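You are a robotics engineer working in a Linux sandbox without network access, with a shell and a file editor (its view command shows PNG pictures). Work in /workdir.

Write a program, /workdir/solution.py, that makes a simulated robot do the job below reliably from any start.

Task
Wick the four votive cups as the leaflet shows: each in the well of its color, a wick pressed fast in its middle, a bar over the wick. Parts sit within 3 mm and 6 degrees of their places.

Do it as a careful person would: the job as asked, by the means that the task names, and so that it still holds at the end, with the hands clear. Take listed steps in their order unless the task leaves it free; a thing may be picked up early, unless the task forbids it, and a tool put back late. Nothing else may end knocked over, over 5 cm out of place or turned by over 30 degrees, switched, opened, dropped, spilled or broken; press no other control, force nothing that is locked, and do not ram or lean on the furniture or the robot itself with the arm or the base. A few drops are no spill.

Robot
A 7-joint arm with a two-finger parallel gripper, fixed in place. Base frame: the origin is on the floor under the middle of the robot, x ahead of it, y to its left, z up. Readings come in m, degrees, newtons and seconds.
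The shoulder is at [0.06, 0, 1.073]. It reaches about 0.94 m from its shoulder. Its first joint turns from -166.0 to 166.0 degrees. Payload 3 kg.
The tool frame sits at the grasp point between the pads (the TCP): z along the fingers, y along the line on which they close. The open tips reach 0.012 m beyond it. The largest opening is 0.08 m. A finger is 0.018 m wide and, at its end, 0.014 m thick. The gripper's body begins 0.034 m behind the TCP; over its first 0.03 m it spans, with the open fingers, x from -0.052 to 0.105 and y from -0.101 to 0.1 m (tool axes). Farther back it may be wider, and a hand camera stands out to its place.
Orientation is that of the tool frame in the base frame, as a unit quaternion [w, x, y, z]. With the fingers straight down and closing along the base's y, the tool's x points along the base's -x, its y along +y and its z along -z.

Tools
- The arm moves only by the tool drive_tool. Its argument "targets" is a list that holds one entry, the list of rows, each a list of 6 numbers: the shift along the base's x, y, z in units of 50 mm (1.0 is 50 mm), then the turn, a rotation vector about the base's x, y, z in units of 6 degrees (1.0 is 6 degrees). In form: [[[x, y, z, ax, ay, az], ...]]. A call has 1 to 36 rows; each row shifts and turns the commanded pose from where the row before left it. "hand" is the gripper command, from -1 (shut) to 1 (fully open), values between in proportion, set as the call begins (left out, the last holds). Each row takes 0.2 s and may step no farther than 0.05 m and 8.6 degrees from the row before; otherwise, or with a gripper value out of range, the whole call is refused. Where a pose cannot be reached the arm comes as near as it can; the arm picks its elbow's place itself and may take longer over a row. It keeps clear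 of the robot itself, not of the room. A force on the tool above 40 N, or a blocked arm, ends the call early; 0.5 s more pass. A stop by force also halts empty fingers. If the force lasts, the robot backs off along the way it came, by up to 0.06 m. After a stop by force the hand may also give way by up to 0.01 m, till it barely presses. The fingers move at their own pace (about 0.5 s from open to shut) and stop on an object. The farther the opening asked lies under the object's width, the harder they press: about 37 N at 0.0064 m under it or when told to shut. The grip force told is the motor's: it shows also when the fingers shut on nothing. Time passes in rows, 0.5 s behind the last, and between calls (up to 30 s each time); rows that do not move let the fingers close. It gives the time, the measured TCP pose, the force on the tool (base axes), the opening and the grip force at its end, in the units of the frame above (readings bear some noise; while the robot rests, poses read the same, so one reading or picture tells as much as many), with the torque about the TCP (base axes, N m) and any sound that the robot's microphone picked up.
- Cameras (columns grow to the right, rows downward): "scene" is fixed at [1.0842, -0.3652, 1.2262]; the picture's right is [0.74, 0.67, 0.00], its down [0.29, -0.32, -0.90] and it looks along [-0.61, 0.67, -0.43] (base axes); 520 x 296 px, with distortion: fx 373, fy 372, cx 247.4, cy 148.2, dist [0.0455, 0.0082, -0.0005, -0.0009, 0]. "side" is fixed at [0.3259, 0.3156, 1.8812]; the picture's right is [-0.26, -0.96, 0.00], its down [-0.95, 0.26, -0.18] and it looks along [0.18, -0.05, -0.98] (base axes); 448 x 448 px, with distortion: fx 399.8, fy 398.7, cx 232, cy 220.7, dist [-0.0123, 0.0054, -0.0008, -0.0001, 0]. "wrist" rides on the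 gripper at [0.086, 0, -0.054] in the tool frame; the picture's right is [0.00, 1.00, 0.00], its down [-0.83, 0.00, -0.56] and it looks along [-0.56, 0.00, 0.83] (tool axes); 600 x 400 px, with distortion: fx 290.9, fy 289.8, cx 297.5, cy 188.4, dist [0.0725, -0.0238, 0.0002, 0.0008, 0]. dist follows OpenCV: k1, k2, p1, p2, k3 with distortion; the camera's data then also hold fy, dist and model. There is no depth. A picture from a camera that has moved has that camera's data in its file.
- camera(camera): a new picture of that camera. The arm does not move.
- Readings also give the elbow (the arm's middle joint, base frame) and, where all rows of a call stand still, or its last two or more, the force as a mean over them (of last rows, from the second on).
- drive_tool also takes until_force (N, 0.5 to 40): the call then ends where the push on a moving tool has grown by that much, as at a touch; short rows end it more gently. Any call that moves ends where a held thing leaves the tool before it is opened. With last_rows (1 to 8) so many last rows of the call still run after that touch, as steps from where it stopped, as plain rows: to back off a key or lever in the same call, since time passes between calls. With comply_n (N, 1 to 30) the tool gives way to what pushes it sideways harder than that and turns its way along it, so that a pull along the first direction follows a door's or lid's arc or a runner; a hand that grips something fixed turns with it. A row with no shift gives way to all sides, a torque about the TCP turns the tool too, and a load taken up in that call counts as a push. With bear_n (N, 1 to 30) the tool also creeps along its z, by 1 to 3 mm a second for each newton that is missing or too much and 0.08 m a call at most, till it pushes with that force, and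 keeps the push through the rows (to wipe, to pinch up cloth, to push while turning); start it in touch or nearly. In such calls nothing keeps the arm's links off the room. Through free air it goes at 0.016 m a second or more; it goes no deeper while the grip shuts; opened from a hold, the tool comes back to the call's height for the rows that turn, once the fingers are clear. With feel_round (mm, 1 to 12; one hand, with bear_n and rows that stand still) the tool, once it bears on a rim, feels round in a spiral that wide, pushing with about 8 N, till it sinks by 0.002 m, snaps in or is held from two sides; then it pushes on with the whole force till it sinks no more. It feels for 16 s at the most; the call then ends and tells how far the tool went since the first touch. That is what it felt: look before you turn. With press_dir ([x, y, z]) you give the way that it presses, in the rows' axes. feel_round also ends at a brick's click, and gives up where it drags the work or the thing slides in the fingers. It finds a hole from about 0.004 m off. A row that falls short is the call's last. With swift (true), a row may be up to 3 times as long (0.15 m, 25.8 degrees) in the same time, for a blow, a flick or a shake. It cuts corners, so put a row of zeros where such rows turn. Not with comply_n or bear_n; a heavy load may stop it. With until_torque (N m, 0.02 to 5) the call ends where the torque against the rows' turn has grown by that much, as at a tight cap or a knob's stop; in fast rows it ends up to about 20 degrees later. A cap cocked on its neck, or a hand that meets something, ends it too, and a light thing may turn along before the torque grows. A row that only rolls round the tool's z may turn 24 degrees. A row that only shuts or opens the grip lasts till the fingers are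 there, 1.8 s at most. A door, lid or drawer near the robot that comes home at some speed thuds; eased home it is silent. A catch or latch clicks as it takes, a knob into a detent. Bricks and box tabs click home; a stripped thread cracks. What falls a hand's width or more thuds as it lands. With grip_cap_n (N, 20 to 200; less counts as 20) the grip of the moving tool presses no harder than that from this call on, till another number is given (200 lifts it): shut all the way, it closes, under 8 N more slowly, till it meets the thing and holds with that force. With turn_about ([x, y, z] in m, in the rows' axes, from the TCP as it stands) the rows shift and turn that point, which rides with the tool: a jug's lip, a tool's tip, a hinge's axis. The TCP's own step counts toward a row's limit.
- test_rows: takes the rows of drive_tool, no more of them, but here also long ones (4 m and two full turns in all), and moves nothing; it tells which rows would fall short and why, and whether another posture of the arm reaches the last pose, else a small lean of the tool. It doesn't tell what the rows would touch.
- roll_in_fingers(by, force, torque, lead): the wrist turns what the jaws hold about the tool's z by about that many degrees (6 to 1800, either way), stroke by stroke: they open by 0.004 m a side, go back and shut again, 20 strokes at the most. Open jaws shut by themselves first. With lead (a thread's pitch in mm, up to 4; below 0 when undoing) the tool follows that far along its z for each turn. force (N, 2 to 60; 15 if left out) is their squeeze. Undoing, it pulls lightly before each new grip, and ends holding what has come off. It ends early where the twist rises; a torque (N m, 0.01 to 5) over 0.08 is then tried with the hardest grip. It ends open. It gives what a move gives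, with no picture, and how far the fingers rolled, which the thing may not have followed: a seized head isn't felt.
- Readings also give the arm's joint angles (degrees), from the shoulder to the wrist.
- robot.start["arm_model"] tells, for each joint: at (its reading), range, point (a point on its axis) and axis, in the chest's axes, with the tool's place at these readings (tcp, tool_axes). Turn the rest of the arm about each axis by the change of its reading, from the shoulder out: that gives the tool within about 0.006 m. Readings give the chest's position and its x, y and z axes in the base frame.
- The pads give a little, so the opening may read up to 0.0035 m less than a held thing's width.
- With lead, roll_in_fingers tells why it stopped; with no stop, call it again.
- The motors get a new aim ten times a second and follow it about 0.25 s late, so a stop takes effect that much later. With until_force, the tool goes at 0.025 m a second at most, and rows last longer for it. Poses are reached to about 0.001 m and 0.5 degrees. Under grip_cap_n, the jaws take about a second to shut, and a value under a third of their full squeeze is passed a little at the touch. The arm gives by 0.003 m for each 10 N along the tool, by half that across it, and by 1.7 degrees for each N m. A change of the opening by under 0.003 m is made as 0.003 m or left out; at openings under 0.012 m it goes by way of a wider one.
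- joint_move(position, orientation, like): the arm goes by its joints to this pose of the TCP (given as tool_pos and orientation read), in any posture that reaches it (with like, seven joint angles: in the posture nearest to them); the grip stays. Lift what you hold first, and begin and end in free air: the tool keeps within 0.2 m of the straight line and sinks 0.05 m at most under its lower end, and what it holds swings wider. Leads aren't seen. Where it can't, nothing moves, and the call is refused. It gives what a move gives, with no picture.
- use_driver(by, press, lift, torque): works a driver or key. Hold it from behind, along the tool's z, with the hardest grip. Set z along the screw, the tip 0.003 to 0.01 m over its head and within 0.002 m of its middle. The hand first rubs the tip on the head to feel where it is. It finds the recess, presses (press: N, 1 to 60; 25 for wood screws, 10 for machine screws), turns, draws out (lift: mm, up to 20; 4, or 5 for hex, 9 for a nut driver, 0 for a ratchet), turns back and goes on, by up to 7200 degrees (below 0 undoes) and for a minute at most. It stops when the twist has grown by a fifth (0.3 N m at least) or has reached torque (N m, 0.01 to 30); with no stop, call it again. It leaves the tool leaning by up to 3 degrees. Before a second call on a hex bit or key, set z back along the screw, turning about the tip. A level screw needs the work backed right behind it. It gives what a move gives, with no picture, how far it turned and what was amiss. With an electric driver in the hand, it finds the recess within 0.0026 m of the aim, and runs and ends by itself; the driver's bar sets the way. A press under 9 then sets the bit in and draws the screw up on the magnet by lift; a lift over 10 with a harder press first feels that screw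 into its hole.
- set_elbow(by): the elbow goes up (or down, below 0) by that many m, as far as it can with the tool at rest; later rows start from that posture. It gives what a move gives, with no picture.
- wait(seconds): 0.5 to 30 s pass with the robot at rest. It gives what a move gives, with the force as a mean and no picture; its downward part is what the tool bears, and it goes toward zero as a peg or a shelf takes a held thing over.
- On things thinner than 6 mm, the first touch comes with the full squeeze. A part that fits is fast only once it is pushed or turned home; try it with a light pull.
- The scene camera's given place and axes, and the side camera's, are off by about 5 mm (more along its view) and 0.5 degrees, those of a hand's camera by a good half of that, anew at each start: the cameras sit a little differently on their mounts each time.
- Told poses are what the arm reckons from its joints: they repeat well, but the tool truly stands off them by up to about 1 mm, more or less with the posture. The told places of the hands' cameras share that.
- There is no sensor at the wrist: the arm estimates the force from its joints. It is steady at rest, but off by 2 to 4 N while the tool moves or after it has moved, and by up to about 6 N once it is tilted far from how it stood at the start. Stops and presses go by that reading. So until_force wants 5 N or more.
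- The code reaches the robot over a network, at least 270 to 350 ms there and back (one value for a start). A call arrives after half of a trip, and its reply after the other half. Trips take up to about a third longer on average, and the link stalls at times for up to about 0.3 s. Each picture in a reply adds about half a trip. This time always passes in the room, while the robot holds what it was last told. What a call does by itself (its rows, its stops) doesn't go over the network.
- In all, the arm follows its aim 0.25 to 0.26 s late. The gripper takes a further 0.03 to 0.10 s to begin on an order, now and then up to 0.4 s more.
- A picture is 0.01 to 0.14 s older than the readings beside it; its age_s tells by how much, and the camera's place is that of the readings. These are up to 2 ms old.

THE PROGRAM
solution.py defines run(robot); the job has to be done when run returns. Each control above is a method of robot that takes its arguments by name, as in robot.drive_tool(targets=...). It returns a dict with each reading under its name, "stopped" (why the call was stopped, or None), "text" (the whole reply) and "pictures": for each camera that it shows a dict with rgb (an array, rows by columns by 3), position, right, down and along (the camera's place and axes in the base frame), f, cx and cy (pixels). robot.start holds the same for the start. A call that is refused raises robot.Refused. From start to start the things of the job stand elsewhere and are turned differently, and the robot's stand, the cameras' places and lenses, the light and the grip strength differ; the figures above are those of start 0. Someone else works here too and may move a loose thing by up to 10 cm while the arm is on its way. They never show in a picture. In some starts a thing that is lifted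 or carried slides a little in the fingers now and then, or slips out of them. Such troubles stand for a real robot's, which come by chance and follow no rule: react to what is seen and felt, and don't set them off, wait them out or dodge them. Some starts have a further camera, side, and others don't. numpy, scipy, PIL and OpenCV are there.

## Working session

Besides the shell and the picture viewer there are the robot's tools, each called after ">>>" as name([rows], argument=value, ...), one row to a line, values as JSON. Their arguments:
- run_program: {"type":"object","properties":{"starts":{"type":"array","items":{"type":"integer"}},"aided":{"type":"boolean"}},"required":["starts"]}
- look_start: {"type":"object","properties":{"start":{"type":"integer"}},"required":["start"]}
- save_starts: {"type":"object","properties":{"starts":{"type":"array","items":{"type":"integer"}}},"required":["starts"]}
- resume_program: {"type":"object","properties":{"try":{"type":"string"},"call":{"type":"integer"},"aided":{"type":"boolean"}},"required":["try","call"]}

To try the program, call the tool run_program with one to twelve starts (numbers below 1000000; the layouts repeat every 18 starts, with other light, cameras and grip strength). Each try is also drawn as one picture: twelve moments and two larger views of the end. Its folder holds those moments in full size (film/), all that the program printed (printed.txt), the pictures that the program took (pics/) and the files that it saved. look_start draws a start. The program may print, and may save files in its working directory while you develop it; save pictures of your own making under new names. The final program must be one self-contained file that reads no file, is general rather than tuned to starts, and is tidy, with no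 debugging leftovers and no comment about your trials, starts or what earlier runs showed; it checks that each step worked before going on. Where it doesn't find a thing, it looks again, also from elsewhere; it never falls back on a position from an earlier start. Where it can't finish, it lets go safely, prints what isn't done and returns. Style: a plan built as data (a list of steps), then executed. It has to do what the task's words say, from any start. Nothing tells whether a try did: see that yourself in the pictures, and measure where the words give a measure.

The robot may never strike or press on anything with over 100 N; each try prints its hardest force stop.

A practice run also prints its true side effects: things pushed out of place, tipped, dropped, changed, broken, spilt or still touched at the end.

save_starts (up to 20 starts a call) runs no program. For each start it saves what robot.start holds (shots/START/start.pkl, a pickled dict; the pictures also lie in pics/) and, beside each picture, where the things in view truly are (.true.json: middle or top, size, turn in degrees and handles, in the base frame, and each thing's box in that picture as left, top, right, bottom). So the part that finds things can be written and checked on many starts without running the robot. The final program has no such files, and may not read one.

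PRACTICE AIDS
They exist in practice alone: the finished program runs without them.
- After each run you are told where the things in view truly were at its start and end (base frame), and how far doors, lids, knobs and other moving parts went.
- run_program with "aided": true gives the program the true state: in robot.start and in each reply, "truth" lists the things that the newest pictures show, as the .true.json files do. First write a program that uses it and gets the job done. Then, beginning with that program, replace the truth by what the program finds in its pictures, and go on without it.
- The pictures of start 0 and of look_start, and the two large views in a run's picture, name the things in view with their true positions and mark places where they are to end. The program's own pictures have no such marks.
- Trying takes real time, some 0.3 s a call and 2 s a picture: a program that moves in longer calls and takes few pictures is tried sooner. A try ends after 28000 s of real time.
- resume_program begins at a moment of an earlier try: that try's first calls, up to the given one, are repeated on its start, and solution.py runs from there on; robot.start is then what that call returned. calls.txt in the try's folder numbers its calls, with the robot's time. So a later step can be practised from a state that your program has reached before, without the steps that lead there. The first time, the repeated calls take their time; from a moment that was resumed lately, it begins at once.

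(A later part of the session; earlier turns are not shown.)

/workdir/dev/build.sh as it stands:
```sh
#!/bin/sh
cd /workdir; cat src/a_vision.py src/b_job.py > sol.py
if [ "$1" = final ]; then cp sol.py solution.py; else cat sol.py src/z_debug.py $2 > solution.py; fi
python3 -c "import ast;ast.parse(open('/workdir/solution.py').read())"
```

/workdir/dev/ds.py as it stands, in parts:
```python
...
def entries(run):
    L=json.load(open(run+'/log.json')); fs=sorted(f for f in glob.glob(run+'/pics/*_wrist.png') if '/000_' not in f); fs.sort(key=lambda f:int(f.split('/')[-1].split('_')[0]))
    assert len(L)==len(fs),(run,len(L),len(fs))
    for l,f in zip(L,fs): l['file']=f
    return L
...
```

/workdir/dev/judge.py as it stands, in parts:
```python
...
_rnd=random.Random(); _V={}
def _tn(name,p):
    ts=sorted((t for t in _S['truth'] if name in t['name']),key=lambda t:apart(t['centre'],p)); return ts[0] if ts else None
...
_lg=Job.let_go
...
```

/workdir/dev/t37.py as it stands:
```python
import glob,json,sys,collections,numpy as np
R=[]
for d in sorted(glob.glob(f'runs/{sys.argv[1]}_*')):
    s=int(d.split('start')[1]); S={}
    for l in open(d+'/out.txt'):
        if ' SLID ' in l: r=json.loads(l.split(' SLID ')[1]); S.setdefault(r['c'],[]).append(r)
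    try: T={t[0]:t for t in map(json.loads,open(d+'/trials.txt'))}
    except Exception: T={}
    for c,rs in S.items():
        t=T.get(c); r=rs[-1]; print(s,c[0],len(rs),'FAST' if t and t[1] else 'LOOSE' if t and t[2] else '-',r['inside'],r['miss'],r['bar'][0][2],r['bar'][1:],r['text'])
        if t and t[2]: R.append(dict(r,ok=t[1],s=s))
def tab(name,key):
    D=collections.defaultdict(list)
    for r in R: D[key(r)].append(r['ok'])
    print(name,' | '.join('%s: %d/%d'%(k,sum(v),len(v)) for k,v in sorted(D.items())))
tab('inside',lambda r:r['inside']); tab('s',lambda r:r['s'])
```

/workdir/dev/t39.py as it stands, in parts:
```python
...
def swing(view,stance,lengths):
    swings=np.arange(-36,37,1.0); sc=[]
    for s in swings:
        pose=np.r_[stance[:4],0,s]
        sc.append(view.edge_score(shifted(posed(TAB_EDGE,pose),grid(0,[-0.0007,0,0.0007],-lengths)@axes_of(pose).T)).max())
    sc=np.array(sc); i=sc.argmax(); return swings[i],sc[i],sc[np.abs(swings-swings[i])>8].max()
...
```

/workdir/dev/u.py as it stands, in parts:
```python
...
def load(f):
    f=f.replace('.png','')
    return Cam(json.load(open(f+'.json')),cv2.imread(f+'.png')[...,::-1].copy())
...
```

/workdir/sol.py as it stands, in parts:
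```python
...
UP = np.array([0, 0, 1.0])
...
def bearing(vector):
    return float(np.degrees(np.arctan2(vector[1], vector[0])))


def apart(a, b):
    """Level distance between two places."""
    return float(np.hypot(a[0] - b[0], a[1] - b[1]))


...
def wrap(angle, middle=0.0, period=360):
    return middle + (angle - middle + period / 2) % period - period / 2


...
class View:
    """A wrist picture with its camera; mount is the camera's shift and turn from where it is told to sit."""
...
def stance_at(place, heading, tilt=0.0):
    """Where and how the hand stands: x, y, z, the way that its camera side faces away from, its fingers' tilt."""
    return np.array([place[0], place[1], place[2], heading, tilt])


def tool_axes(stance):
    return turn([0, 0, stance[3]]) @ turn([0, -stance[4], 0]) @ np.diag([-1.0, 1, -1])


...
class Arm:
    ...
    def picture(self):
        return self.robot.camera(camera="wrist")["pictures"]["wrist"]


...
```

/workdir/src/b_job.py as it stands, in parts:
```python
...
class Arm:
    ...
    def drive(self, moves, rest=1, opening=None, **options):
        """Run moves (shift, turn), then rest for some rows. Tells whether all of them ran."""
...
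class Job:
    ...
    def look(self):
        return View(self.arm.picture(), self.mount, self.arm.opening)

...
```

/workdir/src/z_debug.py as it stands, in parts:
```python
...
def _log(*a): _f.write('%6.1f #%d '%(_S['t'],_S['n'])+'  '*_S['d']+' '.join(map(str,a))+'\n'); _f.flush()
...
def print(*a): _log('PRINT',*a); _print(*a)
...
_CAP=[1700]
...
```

View /tmp/a.png

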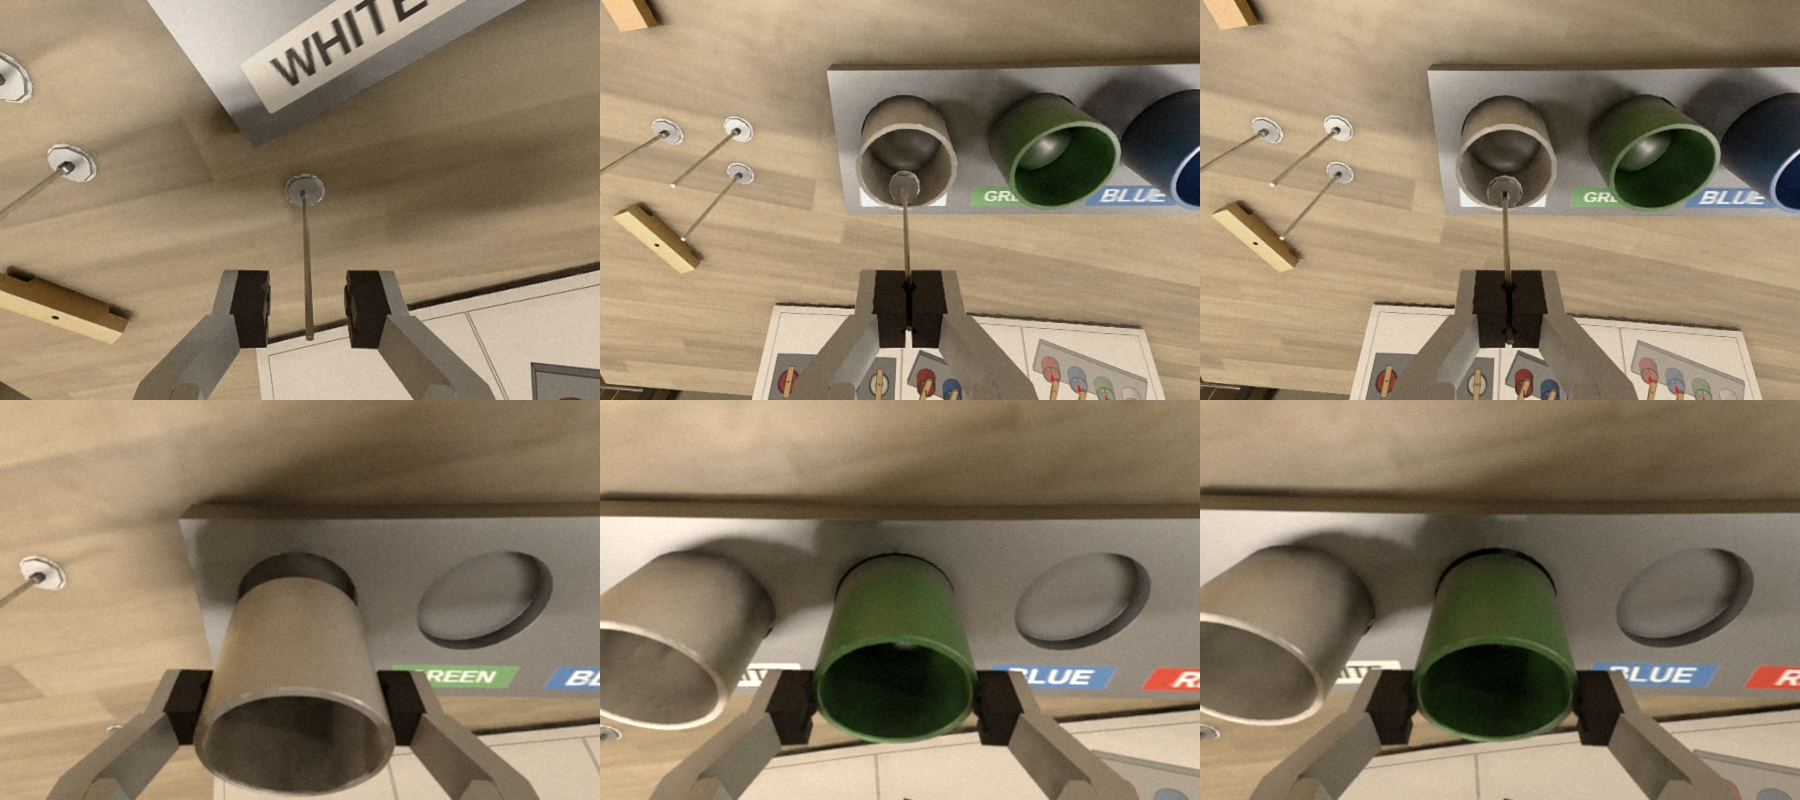

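```bash
cd /workdir && cat > dev/t40.py <<'EOF'
import glob,json,sys,numpy as np,time
sys.path[:0]=['.','dev']
from sol import *; import ds
from t39 import swing
from multiprocessing import Pool
N=np.arange(0.065,0.0721,0.0007); W=np.arange(0.065,0.0851,0.0007)
def one(d):
    mount=np.array(json.load(open(d+'/mount.json'))); R=[]; last=None
    for e in ds.entries(d):
        if e['opening']<0.004 and abs(e['tool_pos'][2]-0.889)<0.003 and e['tool_pos']!=last:
            last=e['tool_pos']; v=View(ds.picture(e['file']),mount,e['opening']); a=Arm.__new__(Arm); a.reading=e; s=a.stance
            t=min((t for t in e['truth'] if 'wick' in t['name']),key=lambda t:apart(t['centre'],s),default=None)
            if not t or t['centre'][2]<0.83: continue
            R.append([int(d[-3:]),e['n'],t['tilt'],*swing(v,s,N)[:2],*swing(v,s,W)[:2],(s[2]-t['foot_top_z'][0])*1000])
    return R
if __name__=='__main__':
    np.set_printoptions(precision=2,suppress=True,linewidth=200,threshold=100000)
    for n in (138,162):
        v=View(ds.picture(f'runs/055_start203/pics/{n}_wrist.png'),np.zeros(6),0.002); s=stance_at(v.tool,bearing(v.tool_axes[:,1])-90)
        print(n,swing(v,s,N),swing(v,s,W))
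    R=np.array(sum(Pool(2).map(one,sorted(glob.glob('runs/05[014]_*')+glob.glob('runs/04[23]_*'))),[]))
    print(len(R)); n=R[R[:,2]<3]; print(np.percentile(n,[0,1,5,50,95,99,100],axis=0)); print(R[(R[:,2]>=3)|(np.abs(R[:,5])>5.5)|(R[:,7]>71)][:50])
EOF
python3 dev/t40.py
```

```text
138 (np.float64(21.0), np.float32(0.34928373), np.float32(0.34763563)) (np.float64(36.0), np.float32(0.4420366), np.float32(0.34928373))
162 (np.float64(18.0), np.float32(0.4036929), np.float32(0.38925576)) (np.float64(18.0), np.float32(0.4036929), np.float32(0.39620394))
328
[[108.   105.     0.    -4.     0.49  -9.     0.58  65.2 ]
 [108.25 110.     0.    -4.     0.54  -8.     0.63  65.73]
 [111.   115.     0.    -3.     0.64  -7.     0.7   66.4 ]
 [148.   206.5    0.    -2.     0.83  -3.     0.84  67.75]
 [163.75 326.75   1.     3.     0.93   3.     0.94  70.1 ]
 [165.   387.     2.     4.     0.95   4.     0.95  70.55]
 [165.   404.     2.     5.     0.95   5.     0.96  72.2 ]]
[[108.   105.     0.    -3.     0.71  -6.     0.75  66.9 ]
 [108.   171.     1.    -3.     0.81  -7.     0.82  67.4 ]
 [109.   199.     1.    -2.     0.88  -6.     0.89  67.8 ]
 [110.   123.     0.    -2.     0.79  -6.     0.82  67.6 ]
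 [110.   158.     0.    -2.     0.85  -7.     0.89  67.4 ]
 [110.   225.     1.    -2.     0.93  -6.     0.93  67.9 ]
 [112.   114.     1.    -3.     0.64  -7.     0.74  66.6 ]
 [112.   117.     1.    -3.     0.61  -6.     0.7   66.4 ]
 [112.   171.     0.    -3.     0.84  -7.     0.88  66.8 ]
 [112.   174.     0.    -3.     0.83  -7.     0.84  67.  ]
 [114.   114.     1.    -2.     0.53  -7.     0.69  68.2 ]
 [118.   114.     1.    -4.     0.68  -6.     0.7   65.2 ]
 [118.   191.     1.    -3.     0.79  -7.     0.82  68.9 ]
 [118.   194.     1.    -3.     0.81  -8.     0.82  68.2 ]
 [142.   131.     1.    -4.     0.69  -7.     0.75  66.4 ]
 [142.   208.     0.    -1.     0.82  -7.     0.84  67.7 ]
 [142.   294.     1.    -2.     0.84  -7.     0.86  68.2 ]
 [143.   115.     0.    -2.     0.7   -6.     0.79  67.  ]
 [145.   252.     0.    -3.     0.81  -6.     0.82  67.9 ]
 [146.   110.     0.    -2.     0.59  -6.     0.68  67.4 ]
 [146.   199.     0.    -3.     0.77  -6.     0.8   67.3 ]
 [146.   240.     0.    -2.     0.86  -6.     0.9   67.8 ]
 [148.   115.     0.    -1.     0.49  -7.     0.61  66.3 ]
 [149.   157.     0.    -2.     0.78  -6.     0.82  67.4 ]
 [150.   166.     1.    -2.     0.91  -6.     0.91  67.9 ]
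 [151.   129.     0.    -2.     0.7   -7.     0.8   67.7 ]
 [154.   173.     0.    -3.     0.8   -7.     0.82  66.1 ]
 [156.   170.     0.    -2.     0.78  -6.     0.81  67.7 ]
 [157.   225.     1.    -2.     0.8   -7.     0.84  67.1 ]
 [157.   291.    16.    16.     0.85  10.     0.88  69.4 ]
 [157.   294.    18.    19.     0.79  14.     0.85  67.1 ]
 [158.   144.     0.    -2.     0.78  -6.     0.8   68.3 ]
 [159.   372.     0.     2.     0.9    2.     0.9   71.9 ]
 [162.   116.     1.    -3.     0.69  -7.     0.74  66.9 ]
 [162.   158.     0.    -2.     0.92  -6.     0.94  67.6 ]
 [162.   161.     0.    -2.     0.91  -6.     0.91  67.7 ]
 [162.   206.     0.    -2.     0.9   -6.     0.9   66.9 ]
 [163.   173.     0.    -3.     0.64  -6.     0.69  67.2 ]
 [163.   296.     0.    -4.     0.79  -7.     0.81  66.  ]
 [163.   299.     0.    -4.     0.8   -8.     0.82  65.7 ]
 [163.   401.     0.    -4.     0.85  -6.     0.85  66.6 ]
 [163.   404.     0.    -4.     0.86  -6.     0.87  66.6 ]
 [164.   256.     0.    -3.     0.77  -8.     0.81  67.4 ]
 [164.   259.     0.    -3.     0.79  -8.     0.8   67.6 ]
 [165.   120.     2.    -3.     0.68  -8.     0.8   67.6 ]
 [165.   285.     0.    -3.     0.76  -7.     0.78  67.2 ]
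 [142.   111.     0.    -2.     0.7   -8.     0.76  67.2 ]
 [143.   110.     1.    -2.     0.68  -7.     0.86  67.5 ]
 [143.   113.     1.    -2.     0.7   -6.     0.79  67.5 ]
 [143.   115.     1.    -2.     0.67  -8.     0.83  67.2 ]]
```

```bash
cd /workdir && cat > dev/exp16.py <<'EOF'


# ---- bench: log every slide; one bar is let go askew on purpose (needs dev/judge.py before it)
VARY=False; _CAP[0]=1500
_ASKEW=[_rnd.randint(1,4)]; _NB=[0]; _M=[np.zeros(3)]
_ci3=Job.close_in
def _ci4(self,m,t): _M[0]=m; return _ci3(self,m,t)
Job.close_in=_ci4
def _lg3(self,c):
    bar=self.held.kind=='bar'
    if bar:
        _NB[0]+=1; askew=_NB[0] in _ASKEW
        if askew: self.arm.drive([(np.zeros(3),UP*_rnd.choice([-11,11]))])
    _lg(self,c)
    if bar:
        self.look(); b=_tn('bar',self.arm.place)
        _log('SLID',_json.dumps(dict(c=c,inside='askew' if askew else 'again' if _NB[0]-1 in _ASKEW else 'plain',n=_S['n'],miss=np.round(_M[0]@self.arm.axes*1000,2)[:2].tolist(),bar=[b['centre'],b['tilt'],round(float(wrap(b['yaw']-self.plate.pose[3]-90,0,180)),1)],text=[])))
Job.let_go=_lg3
EOF
sh dev/build.sh x "dev/judge.py dev/exp16.py"
```

```text
(no output)
```

>>> run_program(starts=[212,213,214,215,216,217,218,219,220,221,222,223], aided=true)

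```text
start 212: the program ran to its end; ended at 1109 s after 635 calls; force stops 0; side effects: vt cup white on the floor; vt wick1 on the floor; vt bar1 on the floor; vt cup green on the floor; vt wick2 on the floor; vt bar2 on the floor; picture: runs/056_start212/film.png
truly, at the start (base frame, m): pouring plate middle [0.314, 0.509, 0.75], turned -94.0 degrees; white votive cup middle [0.055, 0.381, 0.766], turned -141.0 degrees; votive wick middle [0.479, 0.561, 0.777], turned -14.0 degrees; centering bar middle [0.466, 0.478, 0.747], turned -43.0 degrees; green votive cup middle [0.126, 0.502, 0.766], turned -54.0 degrees; votive wick middle [0.518, 0.601, 0.777], turned -11.0 degrees; centering bar middle [0.593, 0.514, 0.747], turned 83.0 degrees; blue votive cup middle [-0.115, 0.622, 0.766], turned 120.0 degrees; votive wick middle [0.607, 0.696, 0.777], turned -14.0 degrees; centering bar middle [0.548, 0.409, 0.747], turned 85.0 degrees; red votive cup middle [-0.06, 0.371, 0.766], turned -66.0 degrees; votive wick middle [0.718, 0.456, 0.777], turned 4.0 degrees; centering bar middle [0.639, 0.372, 0.747], turned 51.0 degrees; sealed travel tin middle [-0.27, 0.44, 0.75], turned 0.0 degrees; match pack middle [-0.27, 0.55, 0.748], turned 0.0 degrees
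truly, at the end (base frame, m): pouring plate middle [0.314, 0.509, 0.75], turned -94.0 degrees; white votive cup middle [-0.095, -0.849, 0.028], turned -144.0 degrees; votive wick middle [0.224, -0.89, 0.005], turned 179.0 degrees; centering bar middle [0.546, 0.007, 0.008], turned -141.0 degrees; green votive cup middle [0.422, -0.457, 0.026], turned 87.0 degrees; votive wick middle [0.647, -0.462, 0.005], turned 170.0 degrees; centering bar middle [0.053, -0.507, 0.008], turned 147.0 degrees; blue votive cup middle [-7.043, -11.925, -59.996], turned 138.0 degrees; votive wick middle [0.539, 0.02, 0.009], turned -150.0 degrees; centering bar middle [0.594, -0.327, 0.011], turned -148.0 degrees; red votive cup middle [0.505, 0.058, 0.027], turned 82.0 degrees; votive wick middle [0.53, -0.137, 0.009], turned -91.0 degrees; centering bar middle [0.562, -0.137, 0.01], turned 95.0 degrees
truly, parts that move: blue mailer right inner wall turns from 90 (shut) to 0 (open) degrees: 0 at the start, 0 to 0 on the way, 0 at the end
wick in the red cup: the arm does not get where it should
wick in the red cup: the arm does not get where it should
bar on the white cup: the bar does not sit in its place
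All four cups are wicked.

start 213: the program ran to its end; ended at 1067 s after 605 calls; force stops 0; side effects: vt cup white on the floor; vt wick1 on the floor; vt cup green on the floor; vt wick2 on the floor; vt bar2 on the floor; vt wick3 on the floor; picture: runs/056_start213/film.png
truly, at the start (base frame, m): pouring plate middle [0.232, 0.592, 0.75], turned -4.0 degrees; white votive cup middle [0.231, 0.451, 0.766], turned -153.0 degrees; votive wick middle [0.452, 0.592, 0.777], turned -13.0 degrees; centering bar middle [0.318, 0.74, 0.747], turned 49.0 degrees; green votive cup middle [-0.201, 0.566, 0.766], turned 82.0 degrees; votive wick middle [0.498, 0.616, 0.777], turned 16.0 degrees; centering bar middle [0.518, 0.55, 0.747], turned 121.0 degrees; blue votive cup middle [-0.077, 0.729, 0.766], turned 24.0 degrees; votive wick middle [0.608, 0.652, 0.777], turned -11.0 degrees; centering bar middle [0.539, 0.435, 0.747], turned 88.0 degrees; red votive cup middle [0.117, 0.429, 0.766], turned 116.0 degrees; votive wick middle [0.653, 0.628, 0.777], turned -140.0 degrees; centering bar middle [0.645, 0.472, 0.747], turned 131.0 degrees
truly, at the end (base frame, m): pouring plate middle [0.232, 0.592, 0.75], turned -4.0 degrees; white votive cup middle [0.652, -0.446, 0.029], turned -77.0 degrees; votive wick middle [0.602, -0.789, 0.005], turned -167.0 degrees; centering bar middle [0.85, -0.503, 0.108], turned -5.0 degrees; green votive cup middle [0.6, -0.141, 0.028], turned -47.0 degrees; votive wick middle [0.509, -0.285, 0.005], turned 33.0 degrees; centering bar middle [0.589, -0.414, 0.007], turned -86.0 degrees; blue votive cup middle [-7.099, -11.875, -59.994], turned 1.0 degrees; votive wick middle [1.315, 0.142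, 0.005], turned 71.0 degrees; centering bar middle [-0.017, -0.377, 0.007], turned -174.0 degrees; red votive cup middle [0.621, -0.348, 0.028], turned 155.0 degrees; votive wick middle [0.628, -0.332, 0.028], turned -25.0 degrees; centering bar middle [0.535, -0.202, 0.007], turned 52.0 degrees
truly, parts that move: blue mailer right inner wall turns from 90 (shut) to 0 (open) degrees: 0 at the start, 0 to 0 on the way, 0 at the end
blue cup: the cup slipped out of the fingers
bar on the blue cup: the bar does not sit in its place
All four cups are wicked.

start 214: the program ran to its end; ended at 875 s after 515 calls; force stops 0; side effects: vt wick1 on the floor; vt bar1 on the floor; vt cup green on the floor; vt wick2 on the floor; vt bar2 on the floor; vt cup blue on the floor; picture: runs/056_start214/film.png
truly, at the start (base frame, m): pouring plate middle [0.029, 0.636, 0.75], turned -20.0 degrees; white votive cup middle [-0.184, 0.426, 0.766], turned -134.0 degrees; votive wick middle [0.292, 0.631, 0.777], turned -153.0 degrees; centering bar middle [0.317, 0.711, 0.747], turned 36.0 degrees; green votive cup middle [0.182, 0.433, 0.766], turned -7.0 degrees; votive wick middle [0.336, 0.575, 0.777], turned 2.0 degrees; centering bar middle [0.318, 0.517, 0.747], turned 19.0 degrees; blue votive cup middle [-0.07, 0.46, 0.766], turned 106.0 degrees; votive wick middle [0.438, 0.498, 0.777], turned -75.0 degrees; centering bar middle [0.34, 0.431, 0.747], turned 116.0 degrees; red votive cup middle [-0.336, 0.619, 0.766], turned -125.0 degrees; votive wick middle [0.436, 0.629, 0.777], turned 145.0 degrees; centering bar middle [0.42, 0.429, 0.747], turned 89.0 degrees
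truly, at the end (base frame, m): pouring plate middle [0.029, 0.636, 0.75], turned -20.0 degrees; white votive cup middle [-3.314, -11.875, -59.996], turned -157.0 degrees; votive wick middle [0.757, -0.045, 0.043], turned -112.0 degrees; centering bar middle [0.297, 0.229, 0.007], turned 116.0 degrees; green votive cup middle [0.537, -0.054, 0.029], turned -143.0 degrees; votive wick middle [0.569, -0.002, 0.045], turned 26.0 degrees; centering bar middle [1.013, -0.082, 0.008], turned 15.0 degrees; blue votive cup middle [0.567, -0.003, 0.028], turned 88.0 degrees; votive wick middle [0.476, 0.198, 0.005], turned 86.0 degrees; centering bar middle [0.425, 0.101, 0.007], turned 99.0 degrees; red votive cup middle [0.756, -0.045, 0.026], turned -116.0 degrees; votive wick middle [0.406, 0.328, 0.005], turned -122.0 degrees; centering bar middle [0.826, -0.425, 0.008], turned -77.0 degrees
truly, parts that move: blue mailer right inner wall turns from 90 (shut) to 0 (open) degrees: 0 at the start, 0 to 0 on the way, 0 at the end
bar on the red cup: the bar does not sit in its place
All four cups are wicked.

start 215: the program ran to its end; ended at 1075 s after 618 calls; force stops 0; side effects: vt cup white on the floor; vt wick1 on the floor; vt cup green on the floor; vt wick2 on the floor; vt bar2 on the floor; vt cup blue on the floor; picture: runs/056_start215/film.png
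truly, at the start (base frame, m): pouring plate middle [0.188, 0.715, 0.75], turned -5.0 degrees; white votive cup middle [0.026, 0.554, 0.766], turned -26.0 degrees; votive wick middle [0.344, 0.601, 0.777], turned 6.0 degrees; centering bar middle [0.325, 0.501, 0.747], turned -173.0 degrees; green votive cup middle [0.166, 0.536, 0.766], turned -82.0 degrees; votive wick middle [0.398, 0.744, 0.777], turned -20.0 degrees; centering bar middle [0.466, 0.584, 0.747], turned 122.0 degrees; blue votive cup middle [-0.067, 0.758, 0.766], turned -103.0 degrees; votive wick middle [0.444, 0.764, 0.777], turned 19.0 degrees; centering bar middle [0.472, 0.478, 0.747], turned 100.0 degrees; red votive cup middle [-0.2, 0.47, 0.766], turned -63.0 degrees; votive wick middle [0.489, 0.736, 0.777], turned -83.0 degrees; centering bar middle [0.532, 0.548, 0.747], turned 88.0 degrees
truly, at the end (base frame, m): pouring plate middle [0.188, 0.715, 0.75], turned -5.0 degrees; white votive cup middle [0.74, -0.159, 0.028], turned 16.0 degrees; votive wick middle [0.309, -0.223, 0.005], turned 56.0 degrees; centering bar middle [0.651, -0.708, 0.307], turned -151.0 degrees; green votive cup middle [1.046, -0.692, 0.027], turned 138.0 degrees; votive wick middle [1.035, -0.705, 0.027], turned -42.0 degrees; centering bar middle [0.504, -0.34, 0.007], turned -54.0 degrees; blue votive cup middle [0.153, -0.268, 0.028], turned 149.0 degrees; votive wick middle [0.518, 0.009, 0.005], turned 10.0 degrees; centering bar middle [0.413, -0.154, 0.007], turned 149.0 degrees; red votive cup middle [-9.202, -11.824, -59.998], turned -6.0 degrees; votive wick middle [0.485, -0.165, 0.005], turned 80.0 degrees; centering bar middle [0.413, 0.303, 0.008], turned 4.0 degrees
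truly, parts that move: blue mailer right inner wall turns from 90 (shut) to 0 (open) degrees: 0 at the start, 0 to 0 on the way, 0 at the end
wick in the green cup: the wick slipped out of the fingers
bar on the red cup: the bar does not sit in its place
All four cups are wicked.

start 216: the program ran to its end; ended at 937 s after 553 calls; force stops 0; side effects: vt wick1 on the floor; vt bar1 on the floor; vt cup green on the floor; vt wick2 on the floor; vt bar2 on the floor; vt cup blue on the floor; picture: runs/056_start216/film.png
truly, at the start (base frame, m): pouring plate middle [0.602, 0.407, 0.75], turned 94.0 degrees; white votive cup middle [0.293, 0.68, 0.766], turned 23.0 degrees; votive wick middle [0.762, 0.277, 0.777], turned -44.0 degrees; centering bar middle [0.657, 0.154, 0.747], turned 17.0 degrees; green votive cup middle [0.422, 0.274, 0.766], turned -146.0 degrees; votive wick middle [0.798, 0.257, 0.777], turned -55.0 degrees; centering bar middle [0.862, 0.343, 0.747], turned 164.0 degrees; blue votive cup middle [0.44, 0.625, 0.766], turned -111.0 degrees; votive wick middle [0.838, 0.134, 0.777], turned -11.0 degrees; centering bar middle [0.725, 0.007, 0.747], turned 51.0 degrees; red votive cup middle [0.284, 0.474, 0.766], turned -29.0 degrees; votive wick middle [0.801, 0.091, 0.777], turned -57.0 degrees; centering bar middle [0.689, 0.107, 0.747], turned 54.0 degrees
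truly, at the end (base frame, m): pouring plate middle [0.602, 0.407, 0.75], turned 94.0 degrees; white votive cup middle [-10.627, -6.025, -59.999], turned -33.0 degrees; votive wick middle [0.404, -0.3, 0.049], turned 137.0 degrees; centering bar middle [0.278, -0.822, 0.007], turned 177.0 degrees; green votive cup middle [0.264, -0.464, 0.027], turned 101.0 degrees; votive wick middle [0.363, -0.447, 0.028], turned 42.0 degrees; centering bar middle [0.552, -0.102, 0.007], turned -147.0 degrees; blue votive cup middle [0.351, -0.434, 0.027], turned 42.0 degrees; votive wick middle [0.408, -0.398, 0.01], turned -172.0 degrees; centering bar middle [0.456, -0.19, 0.007], turned 113.0 degrees; red votive cup middle [0.398, -0.317, 0.032], turned -39.0 degrees; votive wick middle [0.247, -0.468, 0.028], turned -79.0 degrees; centering bar middle [0.119, -0.514, 0.007], turned 24.0 degrees
truly, parts that move: blue mailer right inner wall turns from 90 (shut) to 0 (open) degrees: 0 at the start, 0 to 0 on the way, 0 at the end
bar on the white cup: the bar does not sit in its place
All four cups are wicked.

start 217: the program ran to its end; ended at 974 s after 557 calls; force stops 0; side effects: vt cup white on the floor; vt wick1 on the floor; vt bar1 on the floor; vt cup green on the floor; vt wick2 on the floor; vt bar2 on the floor; picture: runs/056_start217/film.png
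truly, at the start (base frame, m): pouring plate middle [0.224, 0.479, 0.75], turned -130.0 degrees; white votive cup middle [0.128, 0.672, 0.766], turned -86.0 degrees; votive wick middle [0.578, 0.399, 0.777], turned -22.0 degrees; centering bar middle [0.453, 0.48, 0.747], turned -45.0 degrees; green votive cup middle [0.154, 0.803, 0.766], turned -5.0 degrees; votive wick middle [0.625, 0.368, 0.777], turned -28.0 degrees; centering bar middle [0.722, 0.366, 0.747], turned 42.0 degrees; blue votive cup middle [-0.039, 0.611, 0.766], turned -92.0 degrees; votive wick middle [0.593, 0.172, 0.777], turned -70.0 degrees; centering bar middle [0.425, 0.089, 0.747], turned 67.0 degrees; red votive cup middle [0.072, 0.534, 0.766], turned -33.0 degrees; votive wick middle [0.518, 0.182, 0.777], turned -34.0 degrees; centering bar middle [0.446, 0.201, 0.747], turned 10.0 degrees
truly, at the end (base frame, m): pouring plate middle [0.223, 0.479, 0.75], turned -130.0 degrees; white votive cup middle [0.438, -0.362, 0.026], turned -57.0 degrees; votive wick middle [0.893, -1.14, 0.005], turned 81.0 degrees; centering bar middle [0.655, -0.917, 0.008], turned -87.0 degrees; green votive cup middle [0.598, -0.384, 0.026], turned 125.0 degrees; votive wick middle [0.442, -0.174, 0.01], turned -41.0 degrees; centering bar middle [0.436, -0.138, 0.016], turned -178.0 degrees; blue votive cup middle [-13.719, -3.156, -59.997], turned -159.0 degrees; votive wick middle [0.682, -1.901, 0.005], turned -24.0 degrees; centering bar middle [0.339, -1.562, 0.007], turned 174.0 degrees; red votive cup middle [0.569, -0.744, 0.028], turned -84.0 degrees; votive wick middle [0.445, -0.176, 0.005], turned -71.0 degrees; centering bar middle [0.128, -0.662, 0.007], turned 129.0 degrees
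truly, parts that move: blue mailer right inner wall turns from 90 (shut) to 0 (open) degrees: 0 at the start, 0 to 0 on the way, 0 at the end
bar on the white cup: the bar does not sit in its place
All four cups are wicked.

start 218: the program ran to its end; ended at 1145 s after 720 calls; force stops 0; side effects: vt cup white on the floor; vt wick1 on the floor; vt bar1 on the floor; vt wick2 on the floor; vt bar2 on the floor; vt cup blue on the floor; picture: runs/056_start218/film.png
truly, at the start (base frame, m): pouring plate middle [0.31, 0.586, 0.75], turned -139.0 degrees; white votive cup middle [0.185, 0.658, 0.766], turned -85.0 degrees; votive wick middle [0.48, 0.448, 0.777], turned 171.0 degrees; centering bar middle [0.407, 0.47, 0.747], turned 150.0 degrees; green votive cup middle [0.11, 0.576, 0.766], turned 19.0 degrees; votive wick middle [0.541, 0.441, 0.777], turned 87.0 degrees; centering bar middle [0.617, 0.508, 0.747], turned -142.0 degrees; blue votive cup middle [0.028, 0.644, 0.766], turned 163.0 degrees; votive wick middle [0.721, 0.342, 0.777], turned -60.0 degrees; centering bar middle [0.67, 0.463, 0.747], turned -103.0 degrees; red votive cup middle [0.109, 0.736, 0.766], turned 79.0 degrees; votive wick middle [0.693, 0.29, 0.777], turned -7.0 degrees; centering bar middle [0.518, 0.128, 0.747], turned 28.0 degrees
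truly, at the end (base frame, m): pouring plate middle [0.309, 0.586, 0.75], turned -139.0 degrees; white votive cup middle [1.248, -0.296, 0.028], turned 31.0 degrees; votive wick middle [0.076, -0.675, 0.005], turned 31.0 degrees; centering bar middle [0.564, 0.009, 0.008], turned 82.0 degrees; green votive cup middle [-12.23, -4.5, -59.995], turned -10.0 degrees; votive wick middle [0.456, -0.03, 0.005], turned 169.0 degrees; centering bar middle [0.388, -0.081, 0.009], turned 67.0 degrees; blue votive cup middle [0.342, -0.367, 0.028], turned 121.0 degrees; votive wick middle [0.528, -0.15, 0.005], turned -9.0 degrees; centering bar middle [0.854, -0.556, 0.007], turned 3.0 degrees; red votive cup middle [-15.058, -1.672, -59.996], turned 35.0 degrees; votive wick middle [0.682, -0.369, 0.005], turned 34.0 degrees; centering bar middle [0.477, -0.504, 0.007], turned 130.0 degrees
truly, parts that move: blue mailer right inner wall turns from 90 (shut) to 0 (open) degrees: 0 at the start, 0 to 0 on the way, 0 at the end
bar on the blue cup: the bar does not sit in its place
last look at the white cup: the wick does not show above the bar
All four cups are wicked.

start 219: the program ran to its end; ended at 939 s after 568 calls; force stops 0; side effects: vt wick1 on the floor; vt bar1 on the floor; vt cup green on the floor; vt wick2 on the floor; vt bar2 on the floor; vt cup blue on the floor; picture: runs/056_start219/film.png
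truly, at the start (base frame, m): pouring plate middle [0.444, 0.598, 0.75], turned 124.0 degrees; white votive cup middle [0.101, 0.637, 0.766], turned -91.0 degrees; votive wick middle [0.569, 0.375, 0.777], turned 154.0 degrees; centering bar middle [0.429, 0.342, 0.747], turned -171.0 degrees; green votive cup middle [0.254, 0.508, 0.766], turned -152.0 degrees; votive wick middle [0.694, 0.447, 0.777], turned -36.0 degrees; centering bar middle [0.666, 0.337, 0.747], turned -168.0 degrees; blue votive cup middle [0.228, 0.752, 0.766], turned -94.0 degrees; votive wick middle [0.741, 0.241, 0.777], turned -167.0 degrees; centering bar middle [0.66, 0.198, 0.747], turned -142.0 degrees; red votive cup middle [0.356, 0.409, 0.766], turned -79.0 degrees; votive wick middle [0.815, 0.212, 0.777], turned -158.0 degrees; centering bar middle [0.793, 0.305, 0.747], turned 82.0 degrees; leaflet middle [0.609, 0.74, 0.873], turned -43.0 degrees
truly, at the end (base frame, m): pouring plate middle [0.444, 0.598, 0.75], turned 124.0 degrees; white votive cup middle [-10.703, -5.952, -59.993], turned -108.0 degrees; votive wick middle [0.559, -0.256, 0.037], turned -38.0 degrees; centering bar middle [0.344, -0.575, 0.007], turned 143.0 degrees; green votive cup middle [0.457, -0.245, 0.026], turned -135.0 degrees; votive wick middle [0.457, -0.245, 0.043], turned 18.0 degrees; centering bar middle [0.361, 0.192, 0.007], turned 41.0 degrees; blue votive cup middle [0.397, 0.168, 0.028], turned -78.0 degrees; votive wick middle [0.386, -0.168, 0.005], turned -174.0 degrees; centering bar middle [0.558, -0.265, 0.007], turned -131.0 degrees; red votive cup middle [-14.946, -1.708, -59.997], turned -27.0 degrees; votive wick middle [0.509, -0.164, 0.01], turned -41.0 degrees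; centering bar middle [0.576, -0.114, 0.007], turned 55.0 degrees
truly, parts that move: blue mailer right inner wall turns from 90 (shut) to 0 (open) degrees: 0 at the start, 0 to 0 on the way, 0 at the end
bar on the white cup: the bar does not sit in its place
All four cups are wicked.

start 220: the program ran to its end; ended at 1309 s after 811 calls; force stops 0; side effects: vt wick1 on the floor; vt bar1 on the floor; vt wick2 on the floor; vt bar2 on the floor; vt wick3 on the floor; vt bar3 on the floor; picture: runs/056_start220/film.png
truly, at the start (base frame, m): pouring plate middle [0.011, 0.654, 0.75], turned 1.0 degrees; white votive cup middle [-0.153, 0.51, 0.766], turned 112.0 degrees; votive wick middle [0.274, 0.728, 0.777], turned 17.0 degrees; centering bar middle [0.361, 0.532, 0.747], turned 109.0 degrees; green votive cup middle [0.26, 0.593, 0.766], turned -113.0 degrees; votive wick middle [0.299, 0.528, 0.777], turned -14.0 degrees; centering bar middle [0.389, 0.724, 0.747], turned 25.0 degrees; blue votive cup middle [-0.057, 0.419, 0.766], turned 61.0 degrees; votive wick middle [0.439, 0.579, 0.777], turned 26.0 degrees; centering bar middle [0.433, 0.412, 0.747], turned 128.0 degrees; red votive cup middle [0.099, 0.507, 0.766], turned -19.0 degrees; votive wick middle [0.533, 0.517, 0.777], turned 75.0 degrees; centering bar middle [0.543, 0.405, 0.747], turned 93.0 degrees
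truly, at the end (base frame, m): pouring plate middle [0.011, 0.654, 0.75], turned 1.0 degrees; white votive cup middle [-3.208, -11.876, -59.994], turned 66.0 degrees; votive wick middle [1.378, -0.78, 0.005], turned -147.0 degrees; centering bar middle [0.454, 0.201, 0.028], turned 127.0 degrees; green votive cup middle [-5.197, -11.874, -60.0], turned 172.0 degrees; votive wick middle [0.479, 0.203, 0.02], turned 133.0 degrees; centering bar middle [1.016, -0.483, 0.007], turned -101.0 degrees; blue votive cup middle [-7.204, -11.878, -59.988], turned 35.0 degrees; votive wick middle [0.469, 0.09, 0.005], turned -32.0 degrees; centering bar middle [0.752, 0.089, 0.007], turned -10.0 degrees; red votive cup middle [0.491, -0.02, 0.026], turned -179.0 degrees; votive wick middle [0.565, 0.077, 0.012], turned 76.0 degrees; centering bar middle [0.482, 0.168, 0.009], turned 105.0 degrees
truly, parts that move: blue mailer right inner wall turns from 90 (shut) to 0 (open) degrees: 0 at the start, 0 to 0 on the way, 0 at the end
bar on the white cup: the bar does not sit in its place
bar on the white cup: the wick does not stand a light pull
All four cups are wicked.

start 221: the program ran to its end; ended at 1339 s after 852 calls; force stops 0; side effects: vt cup white on the floor; vt wick1 on the floor; vt bar1 on the floor; vt cup green on the floor; vt wick2 on the floor; vt bar2 on the floor; picture: runs/056_start221/film.png
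truly, at the start (base frame, m): pouring plate middle [0.165, 0.588, 0.75], turned -165.0 degrees; white votive cup middle [-0.24, 0.633, 0.766], turned 113.0 degrees; votive wick middle [0.309, 0.722, 0.777], turned -15.0 degrees; centering bar middle [0.415, 0.502, 0.747], turned 90.0 degrees; green votive cup middle [-0.125, 0.729, 0.766], turned -5.0 degrees; votive wick middle [0.408, 0.68, 0.777], turned 7.0 degrees; centering bar middle [0.473, 0.764, 0.747], turned -55.0 degrees; blue votive cup middle [-0.302, 0.519, 0.766], turned 59.0 degrees; votive wick middle [0.408, 0.642, 0.777], turned -3.0 degrees; centering bar middle [0.468, 0.554, 0.747], turned -66.0 degrees; red votive cup middle [-0.085, 0.543, 0.766], turned -169.0 degrees; votive wick middle [0.455, 0.657, 0.777], turned -35.0 degrees; centering bar middle [0.518, 0.46, 0.747], turned 110.0 degrees
truly, at the end (base frame, m): pouring plate middle [0.165, 0.588, 0.75], turned -165.0 degrees; white votive cup middle [0.482, -0.315, 0.026], turned -50.0 degrees; votive wick middle [0.465, -0.362, 0.005], turned -156.0 degrees; centering bar middle [0.748, -0.065, 0.008], turned 66.0 degrees; green votive cup middle [0.263, -0.546, 0.027], turned 85.0 degrees; votive wick middle [0.504, 0.072, 0.005], turned -17.0 degrees; centering bar middle [0.794, -0.178, 0.008], turned 2.0 degrees; blue votive cup middle [-7.202, -11.824, -59.997], turned 8.0 degrees; votive wick middle [0.417, -0.177, 0.027], turned 173.0 degrees; centering bar middle [0.319, 0.052, 0.007], turned -31.0 degrees; red votive cup middle [0.419, -0.16, 0.027], turned -7.0 degrees; votive wick middle [0.246, -0.544, 0.027], turned 85.0 degrees; centering bar middle [-0.303, -0.32, 0.007], turned -24.0 degrees
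truly, parts that move: blue mailer right inner wall turns from 90 (shut) to 0 (open) degrees: 0 at the start, 0 to 0 on the way, 0 at the end
bar on the red cup: the bar does not sit in its place
All four cups are wicked.

start 222: the program ran to its end; ended at 1239 s after 715 calls; force stops 0; side effects: vt wick1 on the floor; vt bar1 on the floor; vt wick2 on the floor; vt bar2 on the floor; vt cup blue on the floor; vt wick3 on the floor; picture: runs/056_start222/film.png
truly, at the start (base frame, m): pouring plate middle [0.263, 0.59, 0.75], turned 83.0 degrees; white votive cup middle [-0.205, 0.556, 0.766], turned -34.0 degrees; votive wick middle [0.433, 0.571, 0.777], turned -24.0 degrees; centering bar middle [0.119, 0.645, 0.747], turned -75.0 degrees; green votive cup middle [-0.121, 0.665, 0.766], turned -124.0 degrees; votive wick middle [0.381, 0.567, 0.777], turned -9.0 degrees; centering bar middle [0.437, 0.503, 0.747], turned 90.0 degrees; blue votive cup middle [-0.089, 0.494, 0.766], turned 103.0 degrees; votive wick middle [0.401, 0.728, 0.777], turned -13.0 degrees; centering bar middle [0.439, 0.629, 0.747], turned 12.0 degrees; red votive cup middle [0.007, 0.52, 0.766], turned -14.0 degrees; votive wick middle [0.453, 0.674, 0.777], turned 20.0 degrees; centering bar middle [0.55, 0.481, 0.747], turned 44.0 degrees
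truly, at the end (base frame, m): pouring plate middle [0.263, 0.59, 0.75], turned 83.0 degrees; white votive cup middle [-3.202, -11.823, -59.997], turned -18.0 degrees; votive wick middle [0.6, 0.229, 0.005], turned 179.0 degrees; centering bar middle [0.702, -0.322, 0.007], turned 0.0 degrees; green votive cup middle [-5.201, -11.823, -59.993], turned -173.0 degrees; votive wick middle [0.466, 0.572, 0.027], turned -95.0 degrees; centering bar middle [0.7, 0.054, 0.008], turned 171.0 degrees; blue votive cup middle [0.483, 0.571, 0.028], turned 85.0 degrees; votive wick middle [0.596, -0.226, 0.027], turned -155.0 degrees; centering bar middle [0.587, 0.236, 0.008], turned -99.0 degrees; red votive cup middle [0.589, -0.21, 0.027], turned -155.0 degrees; votive wick middle [0.83, 0.155, 0.005], turned -89.0 degrees; centering bar middle [-0.301, -0.155, 0.007], turned 89.0 degrees
truly, parts that move: blue mailer right inner wall turns from 90 (shut) to 0 (open) degrees: 0 at the start, 0 to 0 on the way, 0 at the end
bar on the white cup: the bar slipped out of the fingers
bar on the green cup: the bar does not sit in its place
last look at the red cup: the wick does not show above the bar
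All four cups are wicked.

start 223: the program ran to its end; ended at 1034 s after 596 calls; force stops 0; side effects: vt cup white on the floor; vt wick1 on the floor; vt bar1 on the floor; vt wick2 on the floor; vt bar2 on the floor; vt wick3 on the floor; picture: runs/056_start223/film.png
truly, at the start (base frame, m): pouring plate middle [0.511, 0.427, 0.75], turned -45.0 degrees; white votive cup middle [0.393, 0.386, 0.766], turned -175.0 degrees; votive wick middle [0.703, 0.414, 0.777], turned -35.0 degrees; centering bar middle [0.681, 0.462, 0.747], turned -117.0 degrees; green votive cup middle [0.547, 0.564, 0.766], turned -4.0 degrees; votive wick middle [0.697, 0.285, 0.777], turned -52.0 degrees; centering bar middle [0.635, 0.204, 0.747], turned -75.0 degrees; blue votive cup middle [0.434, 0.716, 0.766], turned -163.0 degrees; votive wick middle [0.721, 0.335, 0.777], turned -59.0 degrees; centering bar middle [0.658, 0.088, 0.747], turned -101.0 degrees; red votive cup middle [0.164, 0.624, 0.766], turned 100.0 degrees; votive wick middle [0.707, 0.222, 0.777], turned -13.0 degrees; centering bar middle [0.756, 0.136, 0.747], turned 46.0 degrees
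truly, at the end (base frame, m): pouring plate middle [0.511, 0.427, 0.75], turned -45.0 degrees; white votive cup middle [-0.399, -0.649, 0.027], turned -155.0 degrees; votive wick middle [0.431, -0.496, 0.005], turned 175.0 degrees; centering bar middle [0.41, -0.436, 0.008], turned -141.0 degrees; green votive cup middle [-12.069, -4.584, -59.995], turned 125.0 degrees; votive wick middle [0.062, -1.111, 0.005], turned 123.0 degrees; centering bar middle [0.41, -0.389, 0.012], turned -129.0 degrees; blue votive cup middle [-13.493, -3.161, -59.99], turned 163.0 degrees; votive wick middle [0.341, -0.282, 0.005], turned -102.0 degrees; centering bar middle [0.766, -0.173, 0.008], turned -99.0 degrees; red votive cup middle [0.37, -0.405, 0.033], turned -53.0 degrees; votive wick middle [0.462, -0.344, 0.006], turned 63.0 degrees; centering bar middle [0.536, -0.929, 0.008], turned -44.0 degrees
truly, parts that move: blue mailer right inner wall turns from 90 (shut) to 0 (open) degrees: 0 at the start, 0 to 0 on the way, 0 at the end
bar on the white cup: the bar does not sit in its place
last look at the green cup: the wick does not show above the bar
All four cups are wicked.
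```

```bash
cd /workdir && python3 dev/t37.py 056; grep -h "JOB END" runs/056_*/out.txt
```

```text
212 w 2 FAST again [-0.06, -0.41] 0.806 [0, -1.6] []
212 g 1 FAST plain [1.23, 0.14] 0.806 [0, 0.4] []
212 b 1 FAST plain [0.08, 0.47] 0.806 [0, 0.4] []
212 r 1 FAST plain [0.42, -0.06] 0.806 [0, 0.4] []
213 w 1 FAST plain [-0.15, 0.02] 0.806 [0, -0.7] []
213 g 1 FAST plain [-0.04, 0.44] 0.806 [0, -0.7] []
213 b 2 FAST again [1.65, -0.01] 0.806 [0, 0.3] []
213 r 1 FAST plain [0.46, -0.28] 0.806 [0, -0.7] []
214 w 1 FAST plain [0.24, -0.19] 0.806 [0, -0.2] []
214 g 1 FAST plain [-0.59, 0.3] 0.806 [0, -0.2] []
214 b 1 FAST plain [0.3, -0.27] 0.806 [0, -0.2] []
214 r 2 FAST again [-0.06, 0.04] 0.806 [0, -0.2] []
215 w 1 FAST plain [-0.29, 0.27] 0.806 [0, 0.5] []
215 g 1 FAST plain [-0.12, -0.39] 0.806 [0, -0.5] []
215 b 1 FAST plain [0.17, 0.43] 0.806 [0, 2.5] []
215 r 2 FAST again [-0.16, 0.6] 0.806 [0, -0.5] []
216 w 2 FAST again [0.36, -0.03] 0.806 [0, -0.1] []
216 g 1 FAST plain [0.08, 0.2] 0.806 [0, -0.2] []
216 b 1 FAST plain [-0.14, 0.09] 0.806 [0, -0.1] []
216 r 1 FAST plain [0.52, -0.4] 0.806 [0, -0.1] []
217 w 2 FAST again [0.5, 0.07] 0.806 [0, 0.5] []
217 g 1 FAST plain [-0.54, 0.02] 0.806 [0, 0.5] []
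217 b 1 FAST plain [0.47, 0.36] 0.806 [0, 0.4] []
217 r 1 FAST plain [0.02, -0.27] 0.806 [0, 0.4] []
218 w 1 FAST plain [-0.16, 0.41] 0.806 [0, 0.7] []
218 g 1 FAST plain [0.26, -0.07] 0.806 [0, -0.3] []
218 b 2 FAST again [0.67, -0.16] 0.806 [0, -0.4] []
218 r 1 FAST plain [-0.13, 0.29] 0.806 [0, 0.7] []
219 w 2 FAST again [0.16, -0.47] 0.806 [0, -0.5] []
219 g 1 FAST plain [0.19, 0.21] 0.806 [0, -1.5] []
219 b 1 FAST plain [0.33, 0.09] 0.806 [0, 0.4] []
219 r 1 FAST plain [-0.4, 0.18] 0.806 [0, -0.5] []
220 w 2 FAST again [0.31, -0.06] 0.806 [0, 0.3] []
220 g 1 FAST plain [0.13, 0.25] 0.806 [0, -0.7] []
220 b 1 FAST plain [0.31, -0.29] 0.806 [0, -0.7] []
220 r 1 FAST plain [0.1, 0.35] 0.806 [0, 0.4] []
221 w 1 FAST plain [0.13, 0.47] 0.806 [0, 0.3] []
221 g 1 FAST plain [-0.28, 0.58] 0.806 [0, 0.3] []
221 b 1 FAST plain [0.11, 0.31] 0.806 [0, 2.3] []
221 r 2 FAST again [0.04, -0.39] 0.806 [0, 0.3] []
222 w 1 FAST plain [0.03, -0.4] 0.806 [0, -0.0] []
222 g 2 FAST again [0.48, -0.45] 0.806 [0, -0.1] []
222 b 1 FAST plain [-0.22, -0.2] 0.806 [0, -0.1] []
222 r 1 FAST plain [0.34, -0.0] 0.806 [0, 0.9] []
223 w 2 FAST again [0.17, 0.54] 0.806 [0, 0.3] []
223 g 1 FAST plain [0.01, 0.15] 0.806 [0, 0.3] []
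223 b 1 FAST plain [-0.15, -0.07] 0.806 [0, 0.3] []
223 r 1 FAST plain [-0.07, 0.12] 0.806 [0, 0.3] []
inside again: 12/12 | plain: 36/36
s 212: 4/4 | 213: 4/4 | 214: 4/4 | 215: 4/4 | 216: 4/4 | 217: 4/4 | 218: 4/4 | 219: 4/4 | 220: 4/4 | 221: 4/4 | 222: 4/4 | 223: 4/4
 996.6 #593 JOB END
 950.5 #561 JOB END
 760.0 #472 JOB END
 948.2 #574 JOB END
 817.8 #510 JOB END
 864.3 #516 JOB END
1029.8 #677 JOB END
 819.6 #524 JOB END
1191.2 #767 JOB END
1224.9 #808 JOB END
1119.2 #672 JOB END
 916.3 #553 JOB END
```

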